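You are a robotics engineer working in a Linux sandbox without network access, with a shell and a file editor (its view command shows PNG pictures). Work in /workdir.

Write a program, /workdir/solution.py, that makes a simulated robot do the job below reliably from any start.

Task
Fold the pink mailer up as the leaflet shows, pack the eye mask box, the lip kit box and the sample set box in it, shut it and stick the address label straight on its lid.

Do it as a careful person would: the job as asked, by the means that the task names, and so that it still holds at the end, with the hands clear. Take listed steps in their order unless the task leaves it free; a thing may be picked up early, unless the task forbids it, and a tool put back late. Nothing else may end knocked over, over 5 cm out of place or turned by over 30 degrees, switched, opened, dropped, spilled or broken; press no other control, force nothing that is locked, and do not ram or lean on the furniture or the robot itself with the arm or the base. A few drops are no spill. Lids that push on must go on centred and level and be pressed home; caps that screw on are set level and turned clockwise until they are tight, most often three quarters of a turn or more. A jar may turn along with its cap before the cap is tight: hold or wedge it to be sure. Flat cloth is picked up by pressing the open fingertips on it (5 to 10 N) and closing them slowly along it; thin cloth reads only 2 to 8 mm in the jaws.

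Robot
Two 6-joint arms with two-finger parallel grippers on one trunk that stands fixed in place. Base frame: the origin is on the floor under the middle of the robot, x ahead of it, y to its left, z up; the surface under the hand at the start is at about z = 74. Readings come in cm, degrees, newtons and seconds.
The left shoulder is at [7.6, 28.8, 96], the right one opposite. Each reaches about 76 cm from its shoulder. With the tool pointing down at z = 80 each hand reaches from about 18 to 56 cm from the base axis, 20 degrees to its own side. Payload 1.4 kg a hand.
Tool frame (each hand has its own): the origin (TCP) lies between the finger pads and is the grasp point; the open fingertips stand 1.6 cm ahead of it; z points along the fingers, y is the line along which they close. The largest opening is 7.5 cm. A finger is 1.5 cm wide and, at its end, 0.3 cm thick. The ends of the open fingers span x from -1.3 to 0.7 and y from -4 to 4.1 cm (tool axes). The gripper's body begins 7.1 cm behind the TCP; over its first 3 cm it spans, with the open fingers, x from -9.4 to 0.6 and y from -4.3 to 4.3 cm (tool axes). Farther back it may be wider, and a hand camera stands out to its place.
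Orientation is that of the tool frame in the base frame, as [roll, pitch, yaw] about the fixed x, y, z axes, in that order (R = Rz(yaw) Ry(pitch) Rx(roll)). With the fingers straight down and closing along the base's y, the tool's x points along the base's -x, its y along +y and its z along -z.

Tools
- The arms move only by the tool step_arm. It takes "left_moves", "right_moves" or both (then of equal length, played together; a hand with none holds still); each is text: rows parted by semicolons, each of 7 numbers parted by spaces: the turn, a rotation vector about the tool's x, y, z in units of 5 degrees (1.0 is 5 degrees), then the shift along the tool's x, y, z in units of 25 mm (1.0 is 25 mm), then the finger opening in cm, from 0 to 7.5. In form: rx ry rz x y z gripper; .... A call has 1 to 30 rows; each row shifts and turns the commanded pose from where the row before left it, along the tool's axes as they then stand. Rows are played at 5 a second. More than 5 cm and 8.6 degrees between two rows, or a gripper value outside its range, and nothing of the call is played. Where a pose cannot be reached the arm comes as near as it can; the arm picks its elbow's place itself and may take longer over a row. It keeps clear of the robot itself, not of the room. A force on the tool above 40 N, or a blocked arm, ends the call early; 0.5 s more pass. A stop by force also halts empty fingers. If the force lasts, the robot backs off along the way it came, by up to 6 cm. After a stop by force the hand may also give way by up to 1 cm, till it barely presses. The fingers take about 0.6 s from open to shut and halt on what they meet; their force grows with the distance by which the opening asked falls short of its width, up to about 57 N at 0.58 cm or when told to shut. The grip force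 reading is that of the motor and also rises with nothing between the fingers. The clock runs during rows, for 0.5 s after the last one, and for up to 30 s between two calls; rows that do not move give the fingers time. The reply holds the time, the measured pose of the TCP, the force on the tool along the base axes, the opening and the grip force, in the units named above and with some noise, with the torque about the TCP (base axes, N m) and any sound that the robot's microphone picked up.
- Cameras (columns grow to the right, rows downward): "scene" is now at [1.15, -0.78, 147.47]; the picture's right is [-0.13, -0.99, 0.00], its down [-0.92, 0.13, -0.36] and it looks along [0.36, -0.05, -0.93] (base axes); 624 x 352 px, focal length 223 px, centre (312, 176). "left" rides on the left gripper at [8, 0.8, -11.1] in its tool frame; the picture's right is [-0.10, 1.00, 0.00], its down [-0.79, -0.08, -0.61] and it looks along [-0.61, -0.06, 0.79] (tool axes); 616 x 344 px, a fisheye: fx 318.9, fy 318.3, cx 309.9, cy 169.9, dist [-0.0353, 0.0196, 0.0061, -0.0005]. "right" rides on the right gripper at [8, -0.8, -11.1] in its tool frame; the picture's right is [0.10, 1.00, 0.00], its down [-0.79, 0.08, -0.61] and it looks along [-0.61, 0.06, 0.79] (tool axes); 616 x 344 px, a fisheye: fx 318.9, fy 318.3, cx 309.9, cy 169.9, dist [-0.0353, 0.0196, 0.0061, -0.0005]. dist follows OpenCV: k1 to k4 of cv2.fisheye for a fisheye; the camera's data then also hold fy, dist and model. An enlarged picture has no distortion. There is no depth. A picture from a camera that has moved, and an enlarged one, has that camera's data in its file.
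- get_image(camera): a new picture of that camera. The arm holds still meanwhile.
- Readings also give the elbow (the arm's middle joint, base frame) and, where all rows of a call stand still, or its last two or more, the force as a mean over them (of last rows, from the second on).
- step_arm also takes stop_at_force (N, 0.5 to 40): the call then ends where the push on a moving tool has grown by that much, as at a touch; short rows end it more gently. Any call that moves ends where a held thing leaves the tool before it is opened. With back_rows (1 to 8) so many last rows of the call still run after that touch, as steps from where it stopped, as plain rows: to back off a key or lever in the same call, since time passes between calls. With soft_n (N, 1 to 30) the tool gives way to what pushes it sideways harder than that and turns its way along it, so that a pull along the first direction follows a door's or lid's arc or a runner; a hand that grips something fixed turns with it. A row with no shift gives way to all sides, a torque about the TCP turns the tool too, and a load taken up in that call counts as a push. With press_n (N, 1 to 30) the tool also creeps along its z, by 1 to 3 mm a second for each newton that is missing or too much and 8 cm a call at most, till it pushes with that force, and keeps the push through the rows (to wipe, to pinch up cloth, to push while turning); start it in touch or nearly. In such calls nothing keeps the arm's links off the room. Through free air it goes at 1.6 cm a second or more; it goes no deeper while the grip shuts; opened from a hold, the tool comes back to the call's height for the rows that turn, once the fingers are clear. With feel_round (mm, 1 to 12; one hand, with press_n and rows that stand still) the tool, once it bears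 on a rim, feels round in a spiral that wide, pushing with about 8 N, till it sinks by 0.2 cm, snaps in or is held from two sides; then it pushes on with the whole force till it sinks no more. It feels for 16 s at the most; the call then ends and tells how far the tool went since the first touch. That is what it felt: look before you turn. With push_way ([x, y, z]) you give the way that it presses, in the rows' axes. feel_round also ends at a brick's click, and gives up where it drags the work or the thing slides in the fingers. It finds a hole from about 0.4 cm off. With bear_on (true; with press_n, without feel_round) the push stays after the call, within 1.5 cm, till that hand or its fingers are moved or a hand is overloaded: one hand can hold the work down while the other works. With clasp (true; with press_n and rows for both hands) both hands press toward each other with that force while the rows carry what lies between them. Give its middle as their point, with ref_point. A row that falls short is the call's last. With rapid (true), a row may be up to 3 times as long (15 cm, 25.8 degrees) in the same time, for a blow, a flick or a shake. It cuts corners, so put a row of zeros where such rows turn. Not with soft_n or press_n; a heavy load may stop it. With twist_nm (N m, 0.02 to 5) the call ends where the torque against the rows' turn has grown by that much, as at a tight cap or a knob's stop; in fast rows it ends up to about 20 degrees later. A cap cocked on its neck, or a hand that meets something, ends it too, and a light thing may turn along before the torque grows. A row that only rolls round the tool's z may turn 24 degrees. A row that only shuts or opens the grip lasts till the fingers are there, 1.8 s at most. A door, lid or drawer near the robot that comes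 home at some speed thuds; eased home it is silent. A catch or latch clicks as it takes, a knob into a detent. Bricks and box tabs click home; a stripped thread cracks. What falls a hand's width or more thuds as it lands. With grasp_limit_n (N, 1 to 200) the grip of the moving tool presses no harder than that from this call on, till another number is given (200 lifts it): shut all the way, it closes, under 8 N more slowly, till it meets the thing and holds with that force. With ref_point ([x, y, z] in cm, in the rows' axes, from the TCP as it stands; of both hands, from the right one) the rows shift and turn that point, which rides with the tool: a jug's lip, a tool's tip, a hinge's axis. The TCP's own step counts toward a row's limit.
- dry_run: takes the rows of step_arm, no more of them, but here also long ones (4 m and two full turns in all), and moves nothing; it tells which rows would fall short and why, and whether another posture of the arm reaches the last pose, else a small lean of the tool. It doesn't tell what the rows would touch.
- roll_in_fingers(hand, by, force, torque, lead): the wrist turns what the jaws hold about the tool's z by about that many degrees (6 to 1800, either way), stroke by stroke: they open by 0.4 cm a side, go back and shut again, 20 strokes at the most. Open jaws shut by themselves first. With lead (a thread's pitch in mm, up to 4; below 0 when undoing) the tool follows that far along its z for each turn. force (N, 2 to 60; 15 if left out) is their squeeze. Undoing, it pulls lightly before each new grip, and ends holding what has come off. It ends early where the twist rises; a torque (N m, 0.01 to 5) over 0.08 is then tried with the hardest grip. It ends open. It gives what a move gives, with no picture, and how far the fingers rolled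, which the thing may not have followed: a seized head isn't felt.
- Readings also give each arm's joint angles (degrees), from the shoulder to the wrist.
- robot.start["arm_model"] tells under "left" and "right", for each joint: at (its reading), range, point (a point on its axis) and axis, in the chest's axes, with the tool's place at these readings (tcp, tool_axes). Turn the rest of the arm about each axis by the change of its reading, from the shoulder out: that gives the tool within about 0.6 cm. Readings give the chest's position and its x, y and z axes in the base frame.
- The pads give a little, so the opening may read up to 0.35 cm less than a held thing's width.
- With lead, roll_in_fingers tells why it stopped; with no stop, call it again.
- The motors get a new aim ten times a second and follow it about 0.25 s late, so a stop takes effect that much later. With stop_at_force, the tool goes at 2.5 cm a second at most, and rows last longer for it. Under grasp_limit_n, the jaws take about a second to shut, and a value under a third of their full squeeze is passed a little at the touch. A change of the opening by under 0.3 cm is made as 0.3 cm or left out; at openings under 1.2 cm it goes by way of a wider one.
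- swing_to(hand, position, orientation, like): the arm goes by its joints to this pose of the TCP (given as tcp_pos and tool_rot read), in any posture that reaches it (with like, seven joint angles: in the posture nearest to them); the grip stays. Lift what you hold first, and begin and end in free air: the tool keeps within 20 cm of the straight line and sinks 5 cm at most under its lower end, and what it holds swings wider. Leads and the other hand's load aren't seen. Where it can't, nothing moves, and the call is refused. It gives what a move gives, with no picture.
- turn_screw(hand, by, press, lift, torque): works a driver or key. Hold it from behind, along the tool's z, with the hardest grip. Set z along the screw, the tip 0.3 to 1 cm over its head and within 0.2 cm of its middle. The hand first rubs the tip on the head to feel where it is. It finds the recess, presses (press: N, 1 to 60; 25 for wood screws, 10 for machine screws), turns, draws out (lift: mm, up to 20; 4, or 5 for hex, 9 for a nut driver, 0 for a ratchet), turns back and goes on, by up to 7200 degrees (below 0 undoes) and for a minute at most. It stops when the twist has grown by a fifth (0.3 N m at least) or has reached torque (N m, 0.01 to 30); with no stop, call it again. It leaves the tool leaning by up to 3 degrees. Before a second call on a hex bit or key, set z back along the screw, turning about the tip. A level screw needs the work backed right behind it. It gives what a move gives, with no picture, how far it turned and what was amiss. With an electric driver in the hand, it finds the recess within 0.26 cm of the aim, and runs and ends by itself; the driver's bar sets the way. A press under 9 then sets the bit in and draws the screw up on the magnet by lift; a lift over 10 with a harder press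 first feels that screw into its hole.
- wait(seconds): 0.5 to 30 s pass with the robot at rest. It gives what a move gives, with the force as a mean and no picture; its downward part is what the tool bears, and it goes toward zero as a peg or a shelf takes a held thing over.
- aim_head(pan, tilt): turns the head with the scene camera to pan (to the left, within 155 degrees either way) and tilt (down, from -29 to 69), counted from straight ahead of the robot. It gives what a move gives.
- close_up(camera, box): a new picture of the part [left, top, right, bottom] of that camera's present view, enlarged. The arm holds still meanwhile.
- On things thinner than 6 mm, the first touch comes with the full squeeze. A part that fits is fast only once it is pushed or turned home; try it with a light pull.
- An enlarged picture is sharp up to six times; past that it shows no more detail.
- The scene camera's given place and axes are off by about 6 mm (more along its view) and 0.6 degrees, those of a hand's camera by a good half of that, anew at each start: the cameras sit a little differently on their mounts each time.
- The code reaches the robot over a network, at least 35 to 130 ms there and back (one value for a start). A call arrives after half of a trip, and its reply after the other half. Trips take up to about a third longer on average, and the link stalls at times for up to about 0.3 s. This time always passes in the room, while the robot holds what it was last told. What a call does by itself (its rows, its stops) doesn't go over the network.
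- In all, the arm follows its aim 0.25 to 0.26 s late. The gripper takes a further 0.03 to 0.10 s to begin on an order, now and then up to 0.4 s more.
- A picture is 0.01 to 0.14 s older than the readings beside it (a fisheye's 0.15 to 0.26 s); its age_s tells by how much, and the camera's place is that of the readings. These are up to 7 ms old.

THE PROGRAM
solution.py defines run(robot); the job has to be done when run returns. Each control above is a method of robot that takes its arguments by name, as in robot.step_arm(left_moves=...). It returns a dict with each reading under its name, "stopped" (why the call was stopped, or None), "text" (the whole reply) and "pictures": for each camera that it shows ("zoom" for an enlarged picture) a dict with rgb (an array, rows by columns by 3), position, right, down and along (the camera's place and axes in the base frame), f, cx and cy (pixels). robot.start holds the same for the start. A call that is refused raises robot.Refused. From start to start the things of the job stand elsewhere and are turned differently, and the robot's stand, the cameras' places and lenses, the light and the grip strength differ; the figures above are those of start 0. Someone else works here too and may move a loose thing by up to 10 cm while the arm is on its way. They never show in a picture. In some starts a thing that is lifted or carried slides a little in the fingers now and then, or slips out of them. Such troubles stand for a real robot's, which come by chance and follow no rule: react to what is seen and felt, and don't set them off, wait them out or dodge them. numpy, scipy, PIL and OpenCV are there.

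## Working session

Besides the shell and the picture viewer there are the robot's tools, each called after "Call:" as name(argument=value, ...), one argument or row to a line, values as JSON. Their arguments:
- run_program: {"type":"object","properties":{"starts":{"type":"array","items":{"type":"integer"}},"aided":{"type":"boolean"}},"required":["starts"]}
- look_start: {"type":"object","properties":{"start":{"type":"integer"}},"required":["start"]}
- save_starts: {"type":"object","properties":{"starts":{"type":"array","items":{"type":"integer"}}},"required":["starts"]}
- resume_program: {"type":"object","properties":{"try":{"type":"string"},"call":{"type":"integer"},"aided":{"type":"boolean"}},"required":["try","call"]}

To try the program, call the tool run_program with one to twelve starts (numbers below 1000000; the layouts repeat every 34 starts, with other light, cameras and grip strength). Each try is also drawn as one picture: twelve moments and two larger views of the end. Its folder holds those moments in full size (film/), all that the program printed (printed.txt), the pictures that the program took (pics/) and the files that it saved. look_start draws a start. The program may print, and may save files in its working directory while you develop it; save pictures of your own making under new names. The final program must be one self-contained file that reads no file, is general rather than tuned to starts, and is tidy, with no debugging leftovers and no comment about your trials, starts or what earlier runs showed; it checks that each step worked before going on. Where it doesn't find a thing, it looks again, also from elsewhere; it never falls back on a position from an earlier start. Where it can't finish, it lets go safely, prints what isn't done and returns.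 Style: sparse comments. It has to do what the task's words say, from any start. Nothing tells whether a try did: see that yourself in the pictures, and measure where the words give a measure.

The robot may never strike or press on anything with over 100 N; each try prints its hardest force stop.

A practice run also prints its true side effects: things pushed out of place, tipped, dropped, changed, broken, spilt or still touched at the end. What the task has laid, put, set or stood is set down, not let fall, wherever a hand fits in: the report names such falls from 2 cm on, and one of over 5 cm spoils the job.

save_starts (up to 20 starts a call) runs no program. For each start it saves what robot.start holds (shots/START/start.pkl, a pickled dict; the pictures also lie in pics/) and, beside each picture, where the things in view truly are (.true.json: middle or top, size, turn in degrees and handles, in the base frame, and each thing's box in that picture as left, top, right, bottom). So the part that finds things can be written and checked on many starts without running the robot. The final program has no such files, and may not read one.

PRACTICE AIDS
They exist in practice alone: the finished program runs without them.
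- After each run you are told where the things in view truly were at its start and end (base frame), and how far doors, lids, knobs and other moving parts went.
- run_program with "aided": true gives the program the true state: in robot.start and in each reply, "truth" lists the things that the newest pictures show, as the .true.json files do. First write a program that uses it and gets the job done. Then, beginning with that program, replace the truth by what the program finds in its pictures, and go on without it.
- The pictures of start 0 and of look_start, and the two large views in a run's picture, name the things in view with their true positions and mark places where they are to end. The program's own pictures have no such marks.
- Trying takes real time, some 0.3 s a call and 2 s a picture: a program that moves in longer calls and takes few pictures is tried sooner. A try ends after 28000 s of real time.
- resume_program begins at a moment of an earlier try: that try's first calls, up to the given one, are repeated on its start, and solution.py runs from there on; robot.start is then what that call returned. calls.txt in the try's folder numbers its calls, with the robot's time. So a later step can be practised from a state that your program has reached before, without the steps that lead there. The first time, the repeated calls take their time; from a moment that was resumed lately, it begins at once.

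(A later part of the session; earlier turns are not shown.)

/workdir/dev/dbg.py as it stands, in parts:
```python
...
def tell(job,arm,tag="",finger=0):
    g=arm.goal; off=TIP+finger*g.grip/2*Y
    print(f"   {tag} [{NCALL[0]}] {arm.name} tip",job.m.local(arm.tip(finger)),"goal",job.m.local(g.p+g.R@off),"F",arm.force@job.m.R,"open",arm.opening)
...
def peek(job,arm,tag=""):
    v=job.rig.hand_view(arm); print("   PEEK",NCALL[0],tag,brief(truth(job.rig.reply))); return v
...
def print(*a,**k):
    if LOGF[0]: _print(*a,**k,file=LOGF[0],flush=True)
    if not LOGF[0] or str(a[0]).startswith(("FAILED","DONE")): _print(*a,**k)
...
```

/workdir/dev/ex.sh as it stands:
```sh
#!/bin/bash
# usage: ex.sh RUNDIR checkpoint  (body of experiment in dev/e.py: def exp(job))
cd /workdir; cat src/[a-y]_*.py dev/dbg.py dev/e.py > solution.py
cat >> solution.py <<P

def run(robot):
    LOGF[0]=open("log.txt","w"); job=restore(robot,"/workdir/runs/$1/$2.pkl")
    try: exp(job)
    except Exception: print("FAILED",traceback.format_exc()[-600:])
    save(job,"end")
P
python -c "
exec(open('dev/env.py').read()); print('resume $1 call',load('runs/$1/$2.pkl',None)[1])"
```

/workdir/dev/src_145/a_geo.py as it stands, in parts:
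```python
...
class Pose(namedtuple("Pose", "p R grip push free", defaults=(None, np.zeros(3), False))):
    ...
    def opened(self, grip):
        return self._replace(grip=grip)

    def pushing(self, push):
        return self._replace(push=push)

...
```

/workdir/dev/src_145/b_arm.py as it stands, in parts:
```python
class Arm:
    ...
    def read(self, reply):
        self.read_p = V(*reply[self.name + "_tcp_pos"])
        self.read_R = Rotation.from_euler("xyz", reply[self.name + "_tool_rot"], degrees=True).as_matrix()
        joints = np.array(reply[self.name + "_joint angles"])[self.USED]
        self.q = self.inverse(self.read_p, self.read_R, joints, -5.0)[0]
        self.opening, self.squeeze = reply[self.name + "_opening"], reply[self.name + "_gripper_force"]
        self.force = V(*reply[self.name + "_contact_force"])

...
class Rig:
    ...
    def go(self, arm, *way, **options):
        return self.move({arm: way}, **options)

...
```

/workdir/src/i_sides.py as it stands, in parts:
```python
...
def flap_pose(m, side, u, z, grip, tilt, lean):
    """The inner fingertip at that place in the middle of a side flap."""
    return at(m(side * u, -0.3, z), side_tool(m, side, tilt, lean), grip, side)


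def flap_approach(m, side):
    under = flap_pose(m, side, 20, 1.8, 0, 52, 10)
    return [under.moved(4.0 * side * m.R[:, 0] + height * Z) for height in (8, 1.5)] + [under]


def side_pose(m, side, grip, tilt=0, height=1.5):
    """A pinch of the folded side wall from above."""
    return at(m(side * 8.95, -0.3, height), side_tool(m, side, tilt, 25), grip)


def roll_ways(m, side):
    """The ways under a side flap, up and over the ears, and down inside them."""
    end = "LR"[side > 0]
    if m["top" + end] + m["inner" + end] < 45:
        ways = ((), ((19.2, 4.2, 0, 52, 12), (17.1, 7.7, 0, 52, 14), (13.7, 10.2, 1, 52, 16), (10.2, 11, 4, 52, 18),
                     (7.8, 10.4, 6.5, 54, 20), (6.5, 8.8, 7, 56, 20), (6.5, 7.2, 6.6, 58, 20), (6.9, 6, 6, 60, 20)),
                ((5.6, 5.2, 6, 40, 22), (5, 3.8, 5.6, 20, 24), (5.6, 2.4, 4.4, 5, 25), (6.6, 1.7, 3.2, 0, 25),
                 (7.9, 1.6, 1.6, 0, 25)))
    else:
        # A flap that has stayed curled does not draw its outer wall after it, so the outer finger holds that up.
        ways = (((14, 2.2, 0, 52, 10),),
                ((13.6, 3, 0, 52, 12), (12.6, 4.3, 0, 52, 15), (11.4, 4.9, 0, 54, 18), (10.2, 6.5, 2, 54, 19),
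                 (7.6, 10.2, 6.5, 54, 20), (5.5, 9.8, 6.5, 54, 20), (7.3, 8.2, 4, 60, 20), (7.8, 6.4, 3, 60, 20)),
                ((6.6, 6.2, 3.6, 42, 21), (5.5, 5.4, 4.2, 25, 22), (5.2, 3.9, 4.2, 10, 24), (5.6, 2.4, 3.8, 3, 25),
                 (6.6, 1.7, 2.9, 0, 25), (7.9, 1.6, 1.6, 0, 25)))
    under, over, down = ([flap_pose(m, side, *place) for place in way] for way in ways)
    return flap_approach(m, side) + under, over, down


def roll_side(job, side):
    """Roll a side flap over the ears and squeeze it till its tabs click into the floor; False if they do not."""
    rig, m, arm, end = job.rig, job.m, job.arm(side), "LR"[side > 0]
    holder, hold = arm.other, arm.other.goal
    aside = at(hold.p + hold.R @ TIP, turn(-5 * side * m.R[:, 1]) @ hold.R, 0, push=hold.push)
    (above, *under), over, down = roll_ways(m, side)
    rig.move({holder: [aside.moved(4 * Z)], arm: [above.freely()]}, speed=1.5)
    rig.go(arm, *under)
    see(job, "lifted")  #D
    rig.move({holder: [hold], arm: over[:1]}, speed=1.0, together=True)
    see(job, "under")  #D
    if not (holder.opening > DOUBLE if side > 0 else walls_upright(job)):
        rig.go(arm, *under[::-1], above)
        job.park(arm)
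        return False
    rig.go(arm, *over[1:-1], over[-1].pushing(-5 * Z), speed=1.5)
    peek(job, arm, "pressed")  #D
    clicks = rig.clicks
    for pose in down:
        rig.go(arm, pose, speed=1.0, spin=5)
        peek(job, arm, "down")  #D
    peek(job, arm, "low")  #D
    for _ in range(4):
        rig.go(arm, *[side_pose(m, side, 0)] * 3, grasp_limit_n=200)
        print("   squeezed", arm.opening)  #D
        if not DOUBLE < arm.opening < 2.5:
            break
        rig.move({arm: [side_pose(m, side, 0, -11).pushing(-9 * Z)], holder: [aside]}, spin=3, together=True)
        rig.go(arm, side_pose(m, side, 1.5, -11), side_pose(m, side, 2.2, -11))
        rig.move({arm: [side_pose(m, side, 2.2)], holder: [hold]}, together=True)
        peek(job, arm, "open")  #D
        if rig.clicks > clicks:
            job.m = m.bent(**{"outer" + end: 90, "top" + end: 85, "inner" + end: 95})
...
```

Call:
resume_program(
  try="147_start268",
  call=180,
  aided=true,
)

```text
start 268: the program ran to its end; ended at 484 s after 98 calls; force stops 0; side effects: parcel right front ear is still touched; parcel right back ear is still touched; picture: runs/152_start268/film.png
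truly, at the start (base frame, cm): pink mailer middle [39.9, 2.8, 74.1], turned -101.0 degrees; eye mask box middle [63.2, -18.2, 74.8], turned 13.0 degrees; pink mailer inside top [40.3, 2.7, 74.3], turned -101.0 degrees; lip kit box middle [62.4, -37.7, 74.8], turned 35.0 degrees; sample set box middle [52.5, -30.5, 74.8], turned -93.0 degrees; address label middle [48.7, 35.8, 81.5], turned -64.0 degrees; pink mailer right inner wall middle [36.1, -16.3, 74.1], turned to 0.0 degrees (shut 90.0, open 0.0); pink mailer right wall top middle [36.8, -12.9, 74.1], turned to 0.0 degrees (shut 90.0, open 0.0); pink mailer right outer wall middle [37.4, -9.5, 74.1], turned to -0.0 degrees (shut 90.0, open 0.0); pink mailer right back ear middle [46.4, -10.4, 74.1], turned to 0.0 degrees (shut 90.0, open 0.0); pink mailer right front ear middle [28.9, -6.9, 74.1], turned to -0.0 degrees (shut 90.0, open 0.0); label feeder middle [51.9, 37.4, 77.7], turned -64.0 degrees; pink mailer right lid wing middle [55.5, -11.1, 74.1], turned to 0.0 degrees (shut 90.0, open 0.0); pink mailer back wall middle [48.8, 1.0, 74.1], turned to -0.0 degrees (shut 90.0, open 0.0); pink mailer front wall middle [31.0, 4.5, 74.1], turned to 0.0 degrees (shut 90.0, open 0.0); pink mailer left inner wall middle [43.7, 21.8, 74.1], turned to 0.0 degrees (shut 90.0, open 0.0)
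truly, at the end (base frame, cm): pink mailer middle [39.2, -7.6, 74.1], turned -87.0 degrees; eye mask box middle [47.1, -36.0, 74.8], turned 0.0 degrees; pink mailer inside top [39.6, -7.6, 74.3], turned -87.0 degrees; lip kit box middle [62.4, -37.7, 74.8], turned 35.0 degrees; sample set box middle [35.3, -35.7, 74.8], turned -180.0 degrees; address label middle [48.7, 35.8, 81.5], turned -64.0 degrees; pink mailer right front ear middle [36.5, -16.8, 77.1], turned to 89.8 degrees (shut 90.0, open 0.0); pink mailer right outer wall middle [40.0, -20.1, 74.2], turned to 0.7 degrees (shut 90.0, open 0.0); pink mailer right back ear middle [43.3, -16.4, 77.4], turned to 89.6 degrees (shut 90.0, open 0.0); pink mailer right wall top middle [40.2, -23.6, 74.2], turned to 0.3 degrees (shut 90.0, open 0.0); pink mailer right inner wall middle [40.4, -27.0, 74.3], turned to 0.2 degrees (shut 90.0, open 0.0); pink mailer front wall middle [33.4, -8.0, 77.3], turned to 90.5 degrees (shut 90.0, open 0.0); pink mailer back wall middle [45.4, -7.3, 77.3], turned to 85.4 degrees (shut 90.0, open 0.0); pink mailer right lid wing middle [47.0, -17.7, 86.2], turned to -4.7 degrees (shut 90.0, open 0.0); pink mailer lid middle [46.2, -7.2, 86.2], turned to -0.8 degrees (shut 90.0, open 0.0); pink mailer left front ear middle [35.5, 1.2, 77.1], turned to 89.2 degrees (shut 90.0, open 0.0)
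truly, parts that move: pink mailer right inner wall turns from 90 (shut) to 0 (open) degrees: 0 at the start, 0 to 0.2 on the way, 0.2 at the end; pink mailer right wall top turns from 90 (shut) to 0 (open) degrees: 0 at the start, 0 to 0.3 on the way, 0.3 at the end; pink mailer right outer wall turns from 90 (shut) to 0 (open) degrees: -0 at the start, -0 to 3.2 on the way, 0.7 at the end; pink mailer right back ear turns from 90 (shut) to 0 (open) degrees: 0 at the start, 0 to 91.2 on the way, 89.6 at the end; pink mailer right front ear turns from 90 (shut) to 0 (open) degrees: -0 at the start, -0 to 91.4 on the way, 89.8 at the end; pink mailer right lid wing turns from 90 (shut) to 0 (open) degrees: 0 at the start, -4.7 to 0 on the way, -4.7 at the end; pink mailer back wall turns from 90 (shut) to 0 (open) degrees: -0 at the start, -0 to 85.4 on the way, 85.4 at the end; pink mailer front wall turns from 90 (shut) to 0 (open) degrees: 0 at the start, 0 to 90.5 on the way, 90.5 at the end
```

```bash
cd /workdir && sed 's/M=([^)]*)//; s/ear[BF]R=[0-9.]* //g' runs/152_start268/log.txt | cut -c1-170 | head -60
```

```text
   LOOK 168 (38.7,-8.2,-88) moved [0.2 0.1] -3 share 0.46/95 err [-0.31 -0.39] -1 z0.1 tilt0 outerL=39 topL=47 innerL=36 earBL=94/95 earFL=88 | wingR=-4.7
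   LOOK 170 (38.5,-8.1,-88) moved [-0.5 -0.1] -0 share 0.69/138 err [-0.41 -0.34] -1 z0.1 tilt1 front=93/90 back=84/84 lid=-1/-1 | wingR=-4.7
   SEE 173 lifted  back~=79 earBL=94.8 earFL=87.7 front=89.8 outerL=44.8 topL=20.7
   SEE 175 under  back~=86 earBL=94.8 earFL=87.7 front=89.8 innerL=52.7 outerL=44.8 topL=20.7
   LOOK 176 (38.2,-8.5,-88) moved [-0.3 -0.3] 0 share 0.72/139 err [-0.43 -0.37] -1 z0.0 tilt0 front=89/90 back=85 lid=-1 | back~=86 innerL=52.7 outerL=44.8 topL=20.7
   PEEK 178 pressed  back~=85 earBL=96.4 earFL=89.4 front~=89 innerL=82.6 outerL=82.3 topL=36.9
   PEEK 180 down  back~=86 earBL=95.2 earFL=89.4 front~=89 innerL=85.5 outerL=85.1 topL=36.5
   PEEK 182 down  back~=86 earBL=95.2 earFL=89.5 front~=89 innerL=84.7 outerL=86.3 topL=36.2
   PEEK 184 down  back~=86 earBL=95.2 earFL=89.5 front=89.8 innerL=92.8 outerL=88.1 topL=39.9
   PEEK 186 down  back~=84 earBL=89.1 earFL=89.5 front=89.8 innerL=103.4 outerL=87.4 topL=43.7
   PEEK 188 down  back~=84 earBL=89.3 earFL=89.5 front=89.8 innerL=111.7 outerL=88.8 topL=45.9
   PEEK 190 down  back~=84 earBL=89.8 earFL=89.9 front=89.8 innerL=122 outerL=90.2 topL=49.4
   PEEK 191 low  back~=84 earBL=89.8 earFL=89.8 front=89.8 innerL=122 outerL=90.2 topL=49.2
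   squeezed 0.84
   PEEK 196 open  back~=85 earBL=89.7 earFL=89.6 front=90 innerL=120.2 outerL=90.1 topL=50.6
   squeezed 0.84
   PEEK 201 open  back~=84 earBL=89.7 earFL=89.6 front=90.2 innerL=119 outerL=90 topL=51.0
   squeezed 0.84
   PEEK 206 open  back~=86 earBL=89.7 earFL=89.6 front=90.3 innerL=117.8 outerL=89.8 topL=51.2
   squeezed 0.84
   PEEK 211 open  back~=85 earBL=89.7 earFL=89.6 front=90.4 innerL=118.5 outerL=89.9 topL=51.5
   LOOK 214 (38.4,-8.1,-87) moved [-0.1  0.1] 1 share 0.47/99 err [-0.58 -0.38] -1 z0.1 tilt0 outerL=52 topL=57 innerL=40 earBL=109 earFL=172/89 | wingR=-4.7
   LOOK 216 (38.5,-8.1,-88) moved [-0.5 -0.1] -0 share 0.69/135 err [-0.47 -0.31] -1 z0.1 tilt0 front=93/90 back=85/85 lid=-1/-1 | earFL=89.3 wingR=-4.7
   SEE 219 lifted  back~=79 earBL=88.3 earFL=89.3 front=90.2 outerL=51.7 topL=33.0
   SEE 221 under  back~=85 earBL=88.3 earFL=89.3 front=90.1 innerL=72.2 outerL=51.6 topL=33.0
   LOOK 222 (38.5,-8.2,-88) moved [-0.1 -0.1] -0 share 0.73/140 err [-0.43 -0.36] -1 z0.0 tilt0 front=89/90 back=85 lid=-1 | back~=85 earBL=88.3 earFL=89.3 innerL=72.2 to
   PEEK 224 pressed  back~=85 earBL=90 earFL=90.5 front~=90 innerL=87.4 outerL=82 topL=38.1
   PEEK 226 down  back~=85 earBL=88.5 earFL=89.3 front~=91 innerL=103.7 outerL=83.6 topL=26.7
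   PEEK 228 down  back~=84 earBL=88.3 earFL=89.3 front=90.1 innerL=90.6 outerL=82.2 topL=37.2
   PEEK 230 down  back~=85 earBL=88.8 earFL=89.3 front=90.1 innerL=96.4 outerL=85.3 topL=40.8
   PEEK 232 down  back~=85 earBL=89.2 earFL=89.4 front=90.1 innerL=104.8 outerL=87.6 topL=44.2
   PEEK 234 down  back~=85 earBL=89.4 earFL=89.5 front=90.1 innerL=112.8 outerL=89 topL=47.0
   PEEK 236 down  back~=86 earBL=89.9 earFL=89.9 front=90.1 innerL=122.4 outerL=90.3 topL=50.6
   PEEK 237 low  back~=86 earBL=89.9 earFL=89.9 front=90.1 innerL=122.4 outerL=90.3 topL=50.6
   squeezed 0.84
   PEEK 242 open  back~=86 earBL=89.7 earFL=89.6 front=90.3 innerL=118.8 outerL=90 topL=51.9
   squeezed 0.84
   PEEK 247 open  back~=85 earBL=89.7 earFL=89.6 front=90.4 innerL=118.2 outerL=89.9 topL=51.6
   squeezed 0.84
   PEEK 252 open  back~=85 earBL=89.7 earFL=89.6 front=90.4 innerL=117.7 outerL=89.9 topL=52.5
   squeezed 0.84
   PEEK 257 open  back~=85 earBL=89.7 earFL=89.6 front=90.4 innerL=117.5 outerL=89.9 topL=52.0
   LOOK 260 (38.7,-8.0,-88) moved [0.2 0.1] 1 share 0.68/137 err [-0.46 -0.41] -1 z0.0 tilt0 outerL=52 topL=61 innerL=38 earBL=109 earFL=180/89 | wingR=-4.7
   SEE 261 end  back=85.4 earFL=89.2 front=90.5 wingR=-4.7
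SAVED end call 261 t None
```

```bash
cd /workdir && python - <<'E'
p='src/i_sides.py'; s=open(p).read()
s=s.replace('''        peek(job, arm, "down")  #D
''','')
s=s.replace('''    for _ in range(4):
        rig.go(arm, *[side_pose(m, side, 0)] * 3, grasp_limit_n=200)
''','''    for stroke in (0, 0, 0, 6, 9, 9):
        if stroke:
            stroke_side(job, m, side, stroke)
        rig.go(arm, *[side_pose(m, side, 0)] * 3, grasp_limit_n=200)
''')
s=s.replace('''def roll_side(job, side):''','''def stroke_side(job, m, side, force):
    """Slide a light pinch (N) down a side wall, which draws down an inner wall that rides too high."""
    rig, arm, high = job.rig, job.arm(side), side_pose(m, side, 0, height=4.5)
    rig.go(arm, side_pose(m, side, 1.6), high.opened(1.6), speed=1.5)
    rig.go(arm, *[high] * 7, grasp_limit_n=force)
    print("   stroke", arm.opening, arm.squeeze)  #D
    rig.go(arm, side_pose(m, side, 0).pushing(-force * Z), speed=0.5)
    tell(job, arm, "stroked")  #D
    peek(job, arm, "stroked")  #D
    rig.go(arm, *[side_pose(m, side, 1.6)] * 3)


def roll_side(job, side):''')
open(p,'w').write(s)
E
bash dev/ex.sh 148_start268 left_side
```

```text
resume 148_start268 call 163
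```

Call:
resume_program(
  try="147_start268",
  call=180,
  aided=true,
)

```text
start 268: the program ran to its end; ended at 556 s after 136 calls; force stops 0; side effects: parcel right front ear is still touched; parcel right back ear is still touched; picture: runs/153_start268/film.png
truly, at the start (base frame, cm): pink mailer middle [39.9, 2.8, 74.1], turned -101.0 degrees; eye mask box middle [63.2, -18.2, 74.8], turned 13.0 degrees; pink mailer inside top [40.3, 2.7, 74.3], turned -101.0 degrees; lip kit box middle [62.4, -37.7, 74.8], turned 35.0 degrees; sample set box middle [52.5, -30.5, 74.8], turned -93.0 degrees; address label middle [48.7, 35.8, 81.5], turned -64.0 degrees; pink mailer right inner wall middle [36.1, -16.3, 74.1], turned to 0.0 degrees (shut 90.0, open 0.0); pink mailer right wall top middle [36.8, -12.9, 74.1], turned to 0.0 degrees (shut 90.0, open 0.0); pink mailer right outer wall middle [37.4, -9.5, 74.1], turned to -0.0 degrees (shut 90.0, open 0.0); pink mailer right back ear middle [46.4, -10.4, 74.1], turned to 0.0 degrees (shut 90.0, open 0.0); pink mailer right front ear middle [28.9, -6.9, 74.1], turned to -0.0 degrees (shut 90.0, open 0.0); label feeder middle [51.9, 37.4, 77.7], turned -64.0 degrees; pink mailer right lid wing middle [55.5, -11.1, 74.1], turned to 0.0 degrees (shut 90.0, open 0.0); pink mailer back wall middle [48.8, 1.0, 74.1], turned to -0.0 degrees (shut 90.0, open 0.0); pink mailer front wall middle [31.0, 4.5, 74.1], turned to 0.0 degrees (shut 90.0, open 0.0); pink mailer left inner wall middle [43.7, 21.8, 74.1], turned to 0.0 degrees (shut 90.0, open 0.0)
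truly, at the end (base frame, cm): pink mailer middle [39.1, -7.5, 74.2], turned -86.0 degrees; eye mask box middle [47.1, -36.0, 74.8], turned 0.0 degrees; pink mailer inside top [39.5, -7.5, 74.3], turned -86.0 degrees; lip kit box middle [62.4, -37.7, 74.8], turned 35.0 degrees; sample set box middle [35.3, -35.7, 74.8], turned -180.0 degrees; address label middle [48.7, 35.8, 81.5], turned -64.0 degrees; pink mailer right front ear middle [36.4, -16.7, 77.2], turned to 90.1 degrees (shut 90.0, open 0.0); pink mailer right outer wall middle [39.9, -20.0, 74.2], turned to 0.6 degrees (shut 90.0, open 0.0); pink mailer right back ear middle [43.2, -16.3, 77.4], turned to 90.0 degrees (shut 90.0, open 0.0); pink mailer right wall top middle [40.1, -23.5, 74.2], turned to 0.3 degrees (shut 90.0, open 0.0); pink mailer front wall middle [33.3, -7.9, 77.3], turned to 90.0 degrees (shut 90.0, open 0.0); pink mailer right inner wall middle [40.4, -26.9, 74.3], turned to 0.2 degrees (shut 90.0, open 0.0); pink mailer back wall middle [45.3, -7.1, 77.3], turned to 85.1 degrees (shut 90.0, open 0.0); pink mailer right lid wing middle [47.0, -17.6, 86.2], turned to -4.7 degrees (shut 90.0, open 0.0); pink mailer lid middle [46.2, -7.1, 86.1], turned to -0.8 degrees (shut 90.0, open 0.0); pink mailer left front ear middle [35.3, 1.3, 77.2], turned to 89.3 degrees (shut 90.0, open 0.0)
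truly, parts that move: pink mailer right inner wall turns from 90 (shut) to 0 (open) degrees: 0 at the start, 0 to 0.2 on the way, 0.2 at the end; pink mailer right wall top turns from 90 (shut) to 0 (open) degrees: 0 at the start, 0 to 0.3 on the way, 0.3 at the end; pink mailer right outer wall turns from 90 (shut) to 0 (open) degrees: -0 at the start, -0 to 2.8 on the way, 0.6 at the end; pink mailer right back ear turns from 90 (shut) to 0 (open) degrees: 0 at the start, 0 to 91.6 on the way, 90 at the end; pink mailer right front ear turns from 90 (shut) to 0 (open) degrees: -0 at the start, -0 to 91.7 on the way, 90.1 at the end; pink mailer right lid wing turns from 90 (shut) to 0 (open) degrees: 0 at the start, -4.7 to 0 on the way, -4.7 at the end; pink mailer back wall turns from 90 (shut) to 0 (open) degrees: -0 at the start, -0 to 85.1 on the way, 85.1 at the end; pink mailer front wall turns from 90 (shut) to 0 (open) degrees: 0 at the start, 0 to 90.3 on the way, 90 at the end
```

```bash
cd /workdir && sed 's/M=([^)]*)//; s/ear[BF]R=[0-9.]* //g' runs/153_start268/log.txt | cut -c1-170 | head -60
```

```text
   LOOK 168 (38.7,-8.2,-88) moved [0.2 0.1] -3 share 0.46/95 err [-0.31 -0.39] -1 z0.1 tilt0 outerL=39 topL=47 innerL=36 earBL=94/95 earFL=88 | wingR=-4.7
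   LOOK 170 (38.5,-8.1,-88) moved [-0.5 -0.1] -0 share 0.67/133 err [-0.41 -0.33] -1 z0.1 tilt1 front=93/90 back=84/84 lid=-1/-1 | wingR=-4.7
   SEE 173 lifted  back~=79 earBL=94.8 earFL=87.7 front=89.8 outerL=44.8 topL=20.7
   SEE 175 under  back~=84 earBL=94.8 earFL=87.7 front=89.8 innerL=52.7 outerL=44.8 topL=20.7
   LOOK 176 (38.2,-8.5,-87) moved [-0.3 -0.4] 1 share 0.67/131 err [-0.42 -0.38] -1 z0.0 tilt0 front=89/90 back=85 lid=-1 | back~=84 innerL=52.7 outerL=44.8 topL=20.7
   PEEK 178 pressed  back~=84 earBL=96.5 earFL=89.4 front~=90 innerL=82.4 outerL=83 topL=37.8
   PEEK 185 low  back~=84 earBL=89.9 earFL=90 front=89.8 innerL=123.2 outerL=90.3 topL=48.5
   squeezed 0.84
   PEEK 190 open  back~=84 earBL=89.7 earFL=89.6 front=90 innerL=120.2 outerL=90 topL=49.9
   squeezed 0.84
   PEEK 195 open  back~=86 earBL=89.6 earFL=89.6 front=90.1 innerL=119.1 outerL=90 topL=50.6
   squeezed 0.84
   PEEK 200 open  back~=85 earBL=89.7 earFL=89.6 front=90.2 innerL=118.6 outerL=89.9 topL=51.0
   stroke 1.08 4.3
   stroked [203] left tip [-9.12 -0.07  2.05] goal [-9.29  0.12  1.51] F [-0.75 -1.37  9.3 ] open 0.9
   PEEK 204 stroked  back~=83 earBL=90 earFL=90 front=90.1 innerL=120.1 outerL=90.4 topL=59.4
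   squeezed 0.84
   PEEK 210 open  back~=85 earBL=89.7 earFL=89.6 front=90.1 innerL=118.1 outerL=89.9 topL=52.5
   stroke 0.93 9.2
   stroked [213] left tip [-9.16 -0.09  2.11] goal [-9.29  0.12  1.51] F [-0.66 -1.88 14.6 ] open 0.96
   PEEK 214 stroked  back~=83 earBL=90 earFL=90 front=90.1 innerL=118.9 outerL=90.4 topL=60.7
   squeezed 0.84
   PEEK 220 open  back~=85 earBL=89.7 earFL=89.6 front=90.1 innerL=118 outerL=90 topL=53.0
   stroke 0.93 8.1
   stroked [223] left tip [-9.16 -0.08  1.88] goal [-9.29  0.12  1.51] F [-0.22 -0.9  11.8 ] open 0.93
   PEEK 224 stroked  back~=83 earBL=90 earFL=90 front=90 innerL=119.2 outerL=90.4 topL=60.4
   squeezed 0.84
   PEEK 230 open  back~=85 earBL=89.7 earFL=89.6 front=90.1 innerL=117.3 outerL=89.9 topL=52.7
   LOOK 233 (38.7,-8.1,-87) moved [0.2 0. ] 1 share 0.58/115 err [-0.55 -0.4 ] -1 z0.0 tilt0 outerL=52 topL=61 innerL=38 earBL=121 earFL=112/89 | wingR=-4.7
   LOOK 235 (38.5,-8.1,-88) moved [-0.5 -0.1] -0 share 0.71/136 err [-0.38 -0.38] -1 z0.1 tilt1 front=93/90 back=85/85 lid=-1/-1 | earFL=89.4 wingR=-4.7
   SEE 238 lifted  back~=80 earBL=88.1 earFL=89.4 front=90 outerL=51.7 topL=34.1
   SEE 240 under  back~=84 earBL=88.1 earFL=89.4 front=90 innerL=72.9 outerL=51.7 topL=34.1
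   LOOK 241 (38.5,-8.2,-88) moved [-0.  -0.1] 0 share 0.70/135 err [-0.41 -0.32] -1 z0.0 tilt0 front=89/90 back=85 lid=-1 | back~=84 earBL=88.1 earFL=89.4 innerL=72.9 top
   PEEK 243 pressed  back~=85 earBL=89.6 earFL=89.9 front~=90 innerL=88.5 outerL=82.1 topL=37.6
   PEEK 250 low  back~=85 earBL=89.7 earFL=89.7 front=90 innerL=119.8 outerL=90.1 topL=52.4
   squeezed 0.84
   PEEK 255 open  back~=86 earBL=89.7 earFL=89.6 front=90.1 innerL=117.7 outerL=89.9 topL=52.5
   squeezed 0.84
   PEEK 260 open  back~=83 earBL=89.7 earFL=89.6 front=90.2 innerL=117.1 outerL=89.9 topL=52.7
   squeezed 0.84
   PEEK 265 open  back~=86 earBL=89.7 earFL=89.6 front=90.2 innerL=116.7 outerL=89.8 topL=52.1
   stroke 1.08 3.8
   stroked [268] left tip [-9.09 -0.47  3.4 ] goal [-9.09 -0.25  1.51] F [-2.94 -4.81 20.3 ] open 0.87
   PEEK 269 stroked  back~=85 earBL=90 earFL=90 front=90.2 innerL=120.2 outerL=90.4 topL=59.3
   squeezed 0.81
   PEEK 275 open  back~=84 earBL=89.8 earFL=89.6 front=90.2 innerL=118.3 outerL=90.1 topL=54.8
   stroke 0.87 22.7
   stroked [278] left tip [-8.96 -0.41  3.71] goal [-9.09 -0.25  1.51] F [-2.6  -3.92 22.7 ] open 0.84
   PEEK 279 stroked  back~=85 earBL=90 earFL=90 front=90.2 innerL=119.9 outerL=90.4 topL=59.7
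   squeezed 0.84
   PEEK 285 open  back~=85 earBL=89.7 earFL=89.6 front=90.2 innerL=117.2 outerL=89.9 topL=54.0
   stroke 0.84 21.3
   stroked [288] left tip [-9.03 -0.53  3.53] goal [-9.09 -0.25  1.51] F [-2.52 -4.32 21.  ] open 0.84
   PEEK 289 stroked  back~=86 earBL=90 earFL=90 front=90.1 innerL=119.7 outerL=90.4 topL=59.9
   squeezed 0.84
   PEEK 295 open  back~=86 earBL=89.7 earFL=89.6 front=90.2 innerL=117 outerL=89.9 topL=53.7
   LOOK 298 (38.6,-7.9,-87) moved [0.1 0.2] 1 share 0.48/104 err [-0.48 -0.39] -1 z0.1 tilt0 outerL=52 topL=60 innerL=40 earBL=112 earFL=179/89 | wingR=-4.7
   SEE 299 end  back=85.1 earFL=89.3 front=90 wingR=-4.7
SAVED end call 299 t None
```

```bash
cd /workdir && python - <<'E'
p='src/i_sides.py'; s=open(p).read()
s=s.replace('''    for stroke in (0, 0, 0, 6, 9, 9):
        if stroke:
            stroke_side(job, m, side, stroke)
''','''    for _ in range(4):
''')
s=s.replace(s[s.index("def roll_ways"):s.index("def roll_side")],'''def flat_flap_ways(m, side):
    """The ways under a side flap, up and over the ears, and down inside them."""
    over = [flap_pose(m, side, *place) for place in (
        (19.2, 4.2, 0, 52, 12), (17.1, 7.7, 0, 52, 14), (13.7, 10.2, 1, 52, 16), (10.2, 11, 4, 52, 18),
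        (7.8, 10.4, 6.5, 54, 20), (6.5, 8.8, 7, 56, 20), (6.5, 7.2, 6.6, 58, 20))]
    down = [flap_pose(m, side, *place) for place in (
        (5.6, 5.2, 6, 40, 22), (5, 3.8, 5.6, 20, 24), (5.6, 2.4, 4.4, 5, 25), (6.6, 1.7, 3.2, 0, 25),
        (7.9, 1.6, 1.6, 0, 25))]
    return flap_approach(m, side), over + [flap_pose(m, side, 6.9, 6, 6, 60, 20).pushing(-5 * Z)], down


def curled_flap_ways(m, side):
    """The same for a flap that has stayed curled: one finger holds its outer wall up, the other flattens its top."""
    over = [flap_pose(m, side, *place) for place in (
        (13.6, 3, 0, 52, 12), (12.6, 4.3, 0, 52, 15), (11.4, 4.9, 0, 54, 18), (10.2, 6.5, 2, 54, 19),
        (7.6, 10.2, 6.5, 54, 20), (6.6, 9.8, 5.5, 58, 20))]
    inward = -4 * side * m.R[:, 0]
    ridge = [flap_pose(m, side, u, z, grip, 60, 20).pushing(inward - press * Z) for u, z, grip, press in (
        (7.8, 8.6, 3.6, 0), (8.4, 7.6, 2.4, 0), (8.7, 7, 1.8, 0), *[(8.7, 6.4, 1.7, 10)] * 20, (7.7, 6.3, 3.4, 5))]
    down = [flap_pose(m, side, *place) for place in (
        (6.6, 6.2, 3.6, 42, 21), (5.5, 5.4, 4.2, 25, 22), (5.2, 3.9, 4.2, 10, 24), (5.6, 2.4, 3.8, 3, 25),
        (6.6, 1.7, 2.9, 0, 25), (7.9, 1.6, 1.6, 0, 25))]
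    return flap_approach(m, side) + [flap_pose(m, side, 14, 2.2, 0, 52, 10)], over + ridge, down


''')
s=s.replace('''roll_ways(m, side)
''','''(curled_flap_ways if m["top" + end] + m["inner" + end] > 45 else flat_flap_ways)(m, side)
''')
s=s.replace('''    rig.go(arm, *over[1:-1], over[-1].pushing(-5 * Z), speed=1.5)
''','''    rig.go(arm, *over[1:-1], speed=1.5); tell(job, arm, "ridge", side); peek(job, arm, "ridge"); over = over[-2:]  #D
    rig.go(arm, *over[1:], speed=1.5)
''')
open(p,'w').write(s)
E
bash dev/ex.sh 148_start268 left_side
```

```text
resume 148_start268 call 163
```

Call:
resume_program(
  try="147_start268",
  call=180,
  aided=true,
)

```text
start 268: the program ran to its end; ended at 496 s after 92 calls; force stops 0; side effects: parcel right front ear is still touched; parcel right back ear is still touched; picture: runs/154_start268/film.png
truly, at the start (base frame, cm): pink mailer middle [39.9, 2.8, 74.1], turned -101.0 degrees; eye mask box middle [63.2, -18.2, 74.8], turned 13.0 degrees; pink mailer inside top [40.3, 2.7, 74.3], turned -101.0 degrees; lip kit box middle [62.4, -37.7, 74.8], turned 35.0 degrees; sample set box middle [52.5, -30.5, 74.8], turned -93.0 degrees; address label middle [48.7, 35.8, 81.5], turned -64.0 degrees; pink mailer right inner wall middle [36.1, -16.3, 74.1], turned to 0.0 degrees (shut 90.0, open 0.0); pink mailer right wall top middle [36.8, -12.9, 74.1], turned to 0.0 degrees (shut 90.0, open 0.0); pink mailer right outer wall middle [37.4, -9.5, 74.1], turned to -0.0 degrees (shut 90.0, open 0.0); pink mailer right back ear middle [46.4, -10.4, 74.1], turned to 0.0 degrees (shut 90.0, open 0.0); pink mailer right front ear middle [28.9, -6.9, 74.1], turned to -0.0 degrees (shut 90.0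, open 0.0); label feeder middle [51.9, 37.4, 77.7], turned -64.0 degrees; pink mailer right lid wing middle [55.5, -11.1, 74.1], turned to 0.0 degrees (shut 90.0, open 0.0); pink mailer back wall middle [48.8, 1.0, 74.1], turned to -0.0 degrees (shut 90.0, open 0.0); pink mailer front wall middle [31.0, 4.5, 74.1], turned to 0.0 degrees (shut 90.0, open 0.0); pink mailer left inner wall middle [43.7, 21.8, 74.1], turned to 0.0 degrees (shut 90.0, open 0.0)
truly, at the end (base frame, cm): pink mailer middle [39.6, -7.9, 74.1], turned -88.0 degrees; eye mask box middle [47.1, -36.0, 74.8], turned 0.0 degrees; pink mailer inside top [40.0, -7.9, 74.3], turned -88.0 degrees; lip kit box middle [62.4, -37.7, 74.8], turned 35.0 degrees; sample set box middle [35.3, -35.7, 74.8], turned -180.0 degrees; address label middle [48.7, 35.8, 81.5], turned -64.0 degrees; pink mailer right front ear middle [36.7, -17.0, 77.1], turned to 90.6 degrees (shut 90.0, open 0.0); pink mailer right outer wall middle [40.1, -20.4, 74.2], turned to 0.8 degrees (shut 90.0, open 0.0); pink mailer right back ear middle [43.4, -16.7, 77.4], turned to 90.6 degrees (shut 90.0, open 0.0); pink mailer right wall top middle [40.2, -23.9, 74.2], turned to 0.3 degrees (shut 90.0, open 0.0); pink mailer front wall middle [33.7, -8.1, 77.3], turned to 90.8 degrees (shut 90.0, open 0.0); pink mailer right inner wall middle [40.3, -27.3, 74.3], turned to 0.2 degrees (shut 90.0, open 0.0); pink mailer back wall middle [45.7, -7.6, 77.3], turned to 85.6 degrees (shut 90.0, open 0.0); pink mailer right lid wing middle [47.1, -18.1, 86.2], turned to -4.7 degrees (shut 90.0, open 0.0); pink mailer lid middle [46.5, -7.6, 86.2], turned to -0.8 degrees (shut 90.0, open 0.0); pink mailer left front ear middle [36.0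, 1.0, 77.1], turned to 89.1 degrees (shut 90.0, open 0.0)
truly, parts that move: pink mailer right inner wall turns from 90 (shut) to 0 (open) degrees: 0 at the start, 0 to 0.2 on the way, 0.2 at the end; pink mailer right wall top turns from 90 (shut) to 0 (open) degrees: 0 at the start, 0 to 0.3 on the way, 0.3 at the end; pink mailer right outer wall turns from 90 (shut) to 0 (open) degrees: -0 at the start, -0 to 3.4 on the way, 0.8 at the end; pink mailer right back ear turns from 90 (shut) to 0 (open) degrees: 0 at the start, 0 to 92 on the way, 90.6 at the end; pink mailer right front ear turns from 90 (shut) to 0 (open) degrees: -0 at the start, -0 to 92 on the way, 90.6 at the end; pink mailer right lid wing turns from 90 (shut) to 0 (open) degrees: 0 at the start, -4.7 to 0 on the way, -4.7 at the end; pink mailer back wall turns from 90 (shut) to 0 (open) degrees: -0 at the start, -0 to 85.6 on the way, 85.6 at the end; pink mailer front wall turns from 90 (shut) to 0 (open) degrees: 0 at the start, 0 to 90.8 on the way, 90.8 at the end
```

```bash
cd /workdir && sed 's/M=([^)]*)//; s/ear[BF]R=[0-9.]* //g' runs/154_start268/log.txt | cut -c1-170 | head -60
```

```text
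   LOOK 168 (38.7,-8.2,-88) moved [0.1 0.1] -3 share 0.48/100 err [-0.33 -0.41] -1 z0.1 tilt0 outerL=39 topL=43 innerL=40 earBL=94/95 earFL=88 | wingR=-4.7
   LOOK 170 (38.5,-8.2,-88) moved [-0.5 -0.2] 0 share 0.66/127 err [-0.4  -0.31] -1 z0.1 tilt1 front=93/90 back=84/84 lid=-1/-1 | wingR=-4.7
   SEE 173 lifted  back~=80 earBL=94.8 earFL=87.7 front=89.8 outerL=44.8 topL=20.7
   SEE 175 under  back~=84 earBL=94.8 earFL=87.7 front=89.8 innerL=52.7 outerL=44.8 topL=20.7
   LOOK 176 (38.1,-8.4,-87) moved [-0.4 -0.2] 1 share 0.66/129 err [-0.38 -0.34] -1 z0.0 tilt0 front=89/90 back=85 lid=-1 | back~=84 innerL=52.7 outerL=44.8 topL=20.7
   ridge [178] left tip [-8.49 -0.38  6.96] goal [-8.92  0.17  6.41] F [-0.88  0.14 11.2 ] open 1.92
   PEEK 179 ridge  back~=85 earBL=94.8 earFL=90.7 front~=90 innerL=80.7 outerL=85.7 topL=44.2
   PEEK 181 pressed  back~=84 earBL=101.8 earFL=90.7 front~=90 innerL=85.3 outerL=85.2 topL=33.4
   PEEK 188 low  back~=84 earBL=89.9 earFL=90 front=89.9 innerL=122.2 outerL=90.3 topL=50.5
   squeezed 0.84
   PEEK 193 open  back~=84 earBL=89.6 earFL=89.6 front=90.1 innerL=119.4 outerL=90 topL=50.3
   squeezed 0.84
   PEEK 198 open  back~=85 earBL=89.6 earFL=89.6 front=90.2 innerL=118.4 outerL=89.9 topL=50.5
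   squeezed 0.84
   PEEK 203 open  back~=87 earBL=89.6 earFL=89.6 front=90.3 innerL=117.4 outerL=89.8 topL=50.6
   squeezed 0.84
   PEEK 208 open  back~=85 earBL=89.6 earFL=89.5 front=90.3 innerL=116.9 outerL=89.7 topL=50.7
   LOOK 211 (38.4,-7.9,-86) moved [-0.   0.3] 1 share 0.59/118 err [-0.45 -0.51] -1 z0.2 tilt1 outerL=47 topL=63 innerL=41 earBL=109 earFL=118/89 | wingR=-4.7
   LOOK 213 (38.5,-8.1,-88) moved [-0.5 -0.1] -0 share 0.74/141 err [-0.32 -0.43] -1 z0.2 tilt1 front=93/90 back=85/85 lid=-1/-1 | earFL=89.2 wingR=-4.7
   SEE 216 lifted  back~=79 earBL=88.3 earFL=89.2 front=90.3 outerL=51.8 topL=33.1
   SEE 218 under  back~=85 earBL=88.3 earFL=89.2 front=90.3 innerL=72.1 outerL=51.7 topL=33.1
   LOOK 219 (38.6,-8.3,-89) moved [ 0.1 -0.2] -0 share 0.68/132 err [-0.41 -0.42] -2 z0.0 tilt0 front=89/90 back=86 lid=-1 | back~=85 earBL=88.3 earFL=89.2 innerL=72.1 ou
   ridge [221] left tip [-8.49 -1.19  6.91] goal [-8.88 -0.45  6.41] F [-3.7  -0.92 12.61] open 1.83
   PEEK 222 ridge  back~=85 earBL=90.5 earFL=90.5 front~=90 innerL=86.3 outerL=86.6 topL=51.9
   PEEK 224 pressed  back~=85 earBL=95.6 earFL=90.5 front=90.4 innerL=94.5 outerL=82.5 topL=27.0
   PEEK 231 low  back~=86 earBL=89.9 earFL=89.8 front=90.5 innerL=121.3 outerL=90.3 topL=52.3
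   squeezed 0.84
   PEEK 236 open  back~=87 earBL=89.7 earFL=89.6 front=90.6 innerL=118.4 outerL=90 topL=52.1
   squeezed 0.84
   PEEK 241 open  back~=86 earBL=89.8 earFL=89.6 front=90.7 innerL=118.4 outerL=90 topL=52.4
   squeezed 0.84
   PEEK 246 open  back~=86 earBL=89.7 earFL=89.6 front=90.8 innerL=117.3 outerL=89.8 topL=52.1
   squeezed 0.84
   PEEK 251 open  back~=86 earBL=89.8 earFL=89.6 front=90.8 innerL=117.9 outerL=89.9 topL=52.5
   LOOK 254 (39.0,-8.3,-89) moved [ 0.5 -0.1] -0 share 0.57/110 err [-0.58 -0.35] -1 z0.0 tilt0 outerL=52 topL=44 innerL=40 earBL=121 earFL=179/89 | wingR=-4.7
   SEE 255 end  back=85.6 earFL=89.1 front=90.8 wingR=-4.7
SAVED end call 255 t None
```

```bash
cd /workdir && python - <<'E'
p='src/i_sides.py'; s=open(p).read()
s=s.replace(s[s.index("        (7.6, 10.2, 6.5, 54, 20), (6.6, 9.8"):s.index("    down = [flap_pose(m, side, *place) for place in (\n        (6.6, 6.2")],
'''        (7.6, 10.2, 6.5, 54, 20), (8.7, 9.2, 4.6, 60, 20), (9.9, 7.4, 2.2, 60, 20))]
    ridge = [flap_pose(m, side, u, 6.3, 1.6, 60, 20).pushing(-13 * Z) for u in [10.2] * 8 + [9.3] * 25]
    ridge += [flap_pose(m, side, 8.6, 6.7, 2.2, 60, 20)]
''')
open(p,'w').write(s)
E
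bash dev/ex.sh 148_start268 left_side
```

```text
resume 148_start268 call 163
```

Call:
resume_program(
  try="147_start268",
  call=180,
  aided=true,
)

```text
start 268: the program ran to its end; ended at 502 s after 94 calls; force stops 0; side effects: parcel right front ear is still touched; parcel right back ear is still touched; picture: runs/155_start268/film.png
truly, at the start (base frame, cm): pink mailer middle [39.9, 2.8, 74.1], turned -101.0 degrees; eye mask box middle [63.2, -18.2, 74.8], turned 13.0 degrees; pink mailer inside top [40.3, 2.7, 74.3], turned -101.0 degrees; lip kit box middle [62.4, -37.7, 74.8], turned 35.0 degrees; sample set box middle [52.5, -30.5, 74.8], turned -93.0 degrees; address label middle [48.7, 35.8, 81.5], turned -64.0 degrees; pink mailer right inner wall middle [36.1, -16.3, 74.1], turned to 0.0 degrees (shut 90.0, open 0.0); pink mailer right wall top middle [36.8, -12.9, 74.1], turned to 0.0 degrees (shut 90.0, open 0.0); pink mailer right outer wall middle [37.4, -9.5, 74.1], turned to -0.0 degrees (shut 90.0, open 0.0); pink mailer right back ear middle [46.4, -10.4, 74.1], turned to 0.0 degrees (shut 90.0, open 0.0); pink mailer right front ear middle [28.9, -6.9, 74.1], turned to -0.0 degrees (shut 90.0, open 0.0); label feeder middle [51.9, 37.4, 77.7], turned -64.0 degrees; pink mailer right lid wing middle [55.5, -11.1, 74.1], turned to 0.0 degrees (shut 90.0, open 0.0); pink mailer back wall middle [48.8, 1.0, 74.1], turned to -0.0 degrees (shut 90.0, open 0.0); pink mailer front wall middle [31.0, 4.5, 74.1], turned to 0.0 degrees (shut 90.0, open 0.0); pink mailer left inner wall middle [43.7, 21.8, 74.1], turned to 0.0 degrees (shut 90.0, open 0.0)
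truly, at the end (base frame, cm): pink mailer middle [39.5, -7.9, 74.1], turned -88.0 degrees; eye mask box middle [47.1, -36.0, 74.8], turned 0.0 degrees; pink mailer inside top [39.9, -7.9, 74.3], turned -88.0 degrees; lip kit box middle [62.4, -37.7, 74.8], turned 35.0 degrees; sample set box middle [35.3, -35.7, 74.8], turned -180.0 degrees; address label middle [48.7, 35.8, 81.5], turned -64.0 degrees; pink mailer right front ear middle [36.6, -17.0, 77.1], turned to 90.6 degrees (shut 90.0, open 0.0); pink mailer right outer wall middle [40.0, -20.4, 74.2], turned to 0.7 degrees (shut 90.0, open 0.0); pink mailer right back ear middle [43.4, -16.7, 77.4], turned to 90.6 degrees (shut 90.0, open 0.0); pink mailer right wall top middle [40.2, -23.9, 74.2], turned to 0.3 degrees (shut 90.0, open 0.0); pink mailer front wall middle [33.6, -8.2, 77.3], turned to 90.6 degrees (shut 90.0, open 0.0); pink mailer right inner wall middle [40.3, -27.3, 74.3], turned to 0.2 degrees (shut 90.0, open 0.0); pink mailer back wall middle [45.6, -7.7, 77.3], turned to 85.5 degrees (shut 90.0, open 0.0); pink mailer right lid wing middle [47.0, -18.2, 86.2], turned to -4.7 degrees (shut 90.0, open 0.0); pink mailer lid middle [46.4, -7.7, 86.2], turned to -0.8 degrees (shut 90.0, open 0.0); pink mailer left front ear middle [35.9, 1.0, 77.1], turned to 89.2 degrees (shut 90.0, open 0.0)
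truly, parts that move: pink mailer right inner wall turns from 90 (shut) to 0 (open) degrees: 0 at the start, 0 to 0.2 on the way, 0.2 at the end; pink mailer right wall top turns from 90 (shut) to 0 (open) degrees: 0 at the start, 0 to 0.3 on the way, 0.3 at the end; pink mailer right outer wall turns from 90 (shut) to 0 (open) degrees: -0 at the start, -0 to 3.3 on the way, 0.7 at the end; pink mailer right back ear turns from 90 (shut) to 0 (open) degrees: 0 at the start, 0 to 91.4 on the way, 90.6 at the end; pink mailer right front ear turns from 90 (shut) to 0 (open) degrees: -0 at the start, -0 to 91.5 on the way, 90.6 at the end; pink mailer right lid wing turns from 90 (shut) to 0 (open) degrees: 0 at the start, -4.7 to 0 on the way, -4.7 at the end; pink mailer back wall turns from 90 (shut) to 0 (open) degrees: -0 at the start, -0 to 85.5 on the way, 85.5 at the end; pink mailer front wall turns from 90 (shut) to 0 (open) degrees: 0 at the start, 0 to 90.7 on the way, 90.6 at the end
```

```bash
cd /workdir && sed 's/M=([^)]*)//; s/ear[BF]R=[0-9.]* //g' runs/155_start268/log.txt | cut -c1-170 | head -60
```

```text
   LOOK 168 (38.7,-8.2,-88) moved [0.2 0.1] -3 share 0.46/95 err [-0.31 -0.39] -1 z0.1 tilt0 outerL=39 topL=47 innerL=36 earBL=94/95 earFL=88 | wingR=-4.7
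   LOOK 170 (38.6,-8.2,-88) moved [-0.4 -0.2] -0 share 0.69/135 err [-0.43 -0.37] -1 z0.1 tilt0 front=89/90 back=85/84 lid=-1/-1 | wingR=-4.7
   SEE 173 lifted  back~=79 earBL=94.8 earFL=87.7 front=89.8 outerL=44.8 topL=20.7
   SEE 175 under  back~=86 earBL=94.8 earFL=87.7 front=89.7 innerL=52.7 outerL=44.8 topL=20.7
   LOOK 176 (38.3,-8.4,-88) moved [-0.2 -0.2] 0 share 0.68/131 err [-0.45 -0.31] -1 z0.0 tilt0 front=89/90 back=85 lid=-1 | back~=86 innerL=52.7 outerL=44.8 topL=20.7
   ridge [178] left tip [-10.35  -0.16   6.65] goal [-9.53  0.    6.31] F [-9.06 -1.85 18.21] open 1.74
   PEEK 179 ridge  back~=86 earBL=95.7 earFL=89.3 front~=89 innerL=92.3 outerL=68 topL=23.8
   PEEK 181 pressed  back~=86 earBL=95.2 earFL=89.3 front~=89 innerL=87.9 outerL=82.2 topL=29.9
   PEEK 188 low  back~=84 earBL=89.9 earFL=89.9 front=89.8 innerL=123.4 outerL=90.3 topL=48.0
   squeezed 0.84
   PEEK 193 open  back~=85 earBL=89.6 earFL=89.6 front=90 innerL=119.1 outerL=89.9 topL=49.0
   squeezed 0.84
   PEEK 198 open  back~=85 earBL=89.6 earFL=89.6 front=90.1 innerL=117.9 outerL=89.8 topL=50.4
   squeezed 0.84
   PEEK 203 open  back~=85 earBL=89.6 earFL=89.6 front=90.2 innerL=118 outerL=89.8 topL=50.9
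   squeezed 0.84
   PEEK 208 open  back~=85 earBL=89.6 earFL=89.6 front=90.3 innerL=117 outerL=89.8 topL=51.2
   LOOK 211 (38.5,-7.9,-86) moved [-0.   0.3] 2 share 0.63/122 err [-0.46 -0.42] -1 z0.1 tilt0 outerL=52 topL=58 innerL=42 earBL=112 earFL=172/89 | wingR=-4.7
   LOOK 213 (38.4,-8.1,-88) moved [-0.6 -0.1] 0 share 0.73/139 err [-0.43 -0.35] -1 z0.1 tilt0 front=93/90 back=85/85 lid=-1/-1 | earFL=89.3 wingR=-4.7
   SEE 216 lifted  back~=82 earBL=88.4 earFL=89.3 front=90.1 outerL=51.7 topL=33.0
   SEE 218 under  back~=86 earBL=88.4 earFL=89.3 front=90 innerL=72.1 outerL=51.6 topL=33.0
   LOOK 219 (38.6,-8.4,-89) moved [ 0.2 -0.4] -1 share 0.68/129 err [-0.39 -0.35] -1 z0.1 tilt0 front=92/90 back=85 lid=-1 | back~=86 earBL=88.4 earFL=89.3 innerL=72.1 to
   ridge [221] left tip [-10.54  -1.04   6.58] goal [-9.69 -0.67  6.31] F [-9.96 -3.29 18.31] open 1.77
   PEEK 222 ridge  back~=85 earBL=91.7 earFL=89.3 front~=90 innerL=90.6 outerL=65.6 topL=26.4
   PEEK 224 pressed  back~=85 earBL=95.1 earFL=89.3 front~=90 innerL=106.1 outerL=80.9 topL=4.1
   NOTE 230 stopped in row 1 (left hand): the held thing left the tool; the commanded pose is now the measured one
   PEEK 232 low  back~=85 earBL=89.9 earFL=89.9 front=90.1 innerL=123.7 outerL=90.3 topL=47.5
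   squeezed 0.84
   PEEK 237 open  back~=83 earBL=89.8 earFL=89.8 front=90.3 innerL=122.6 outerL=90.2 topL=48.4
   squeezed 0.84
   PEEK 242 open  back~=85 earBL=89.8 earFL=89.8 front=90.5 innerL=122.3 outerL=90.3 topL=50.0
   squeezed 0.84
   PEEK 247 open  back~=85 earBL=89.8 earFL=89.7 front=90.6 innerL=121.3 outerL=90.2 topL=49.7
   squeezed 0.84
   PEEK 252 open  back~=85 earBL=89.8 earFL=89.7 front=90.6 innerL=120.6 outerL=90.1 topL=51.0
   LOOK 256 (38.9,-8.3,-89) moved [ 0.6 -0.2] -1 share 0.54/101 err [-0.55 -0.4 ] -1 z0.0 tilt0 outerL=52 topL=44 innerL=40 earBL=130 earFL=172/89 | wingR=-4.7
   SEE 257 end  back=85.5 earFL=89.2 front=90.6 wingR=-4.7
SAVED end call 257 t None
```

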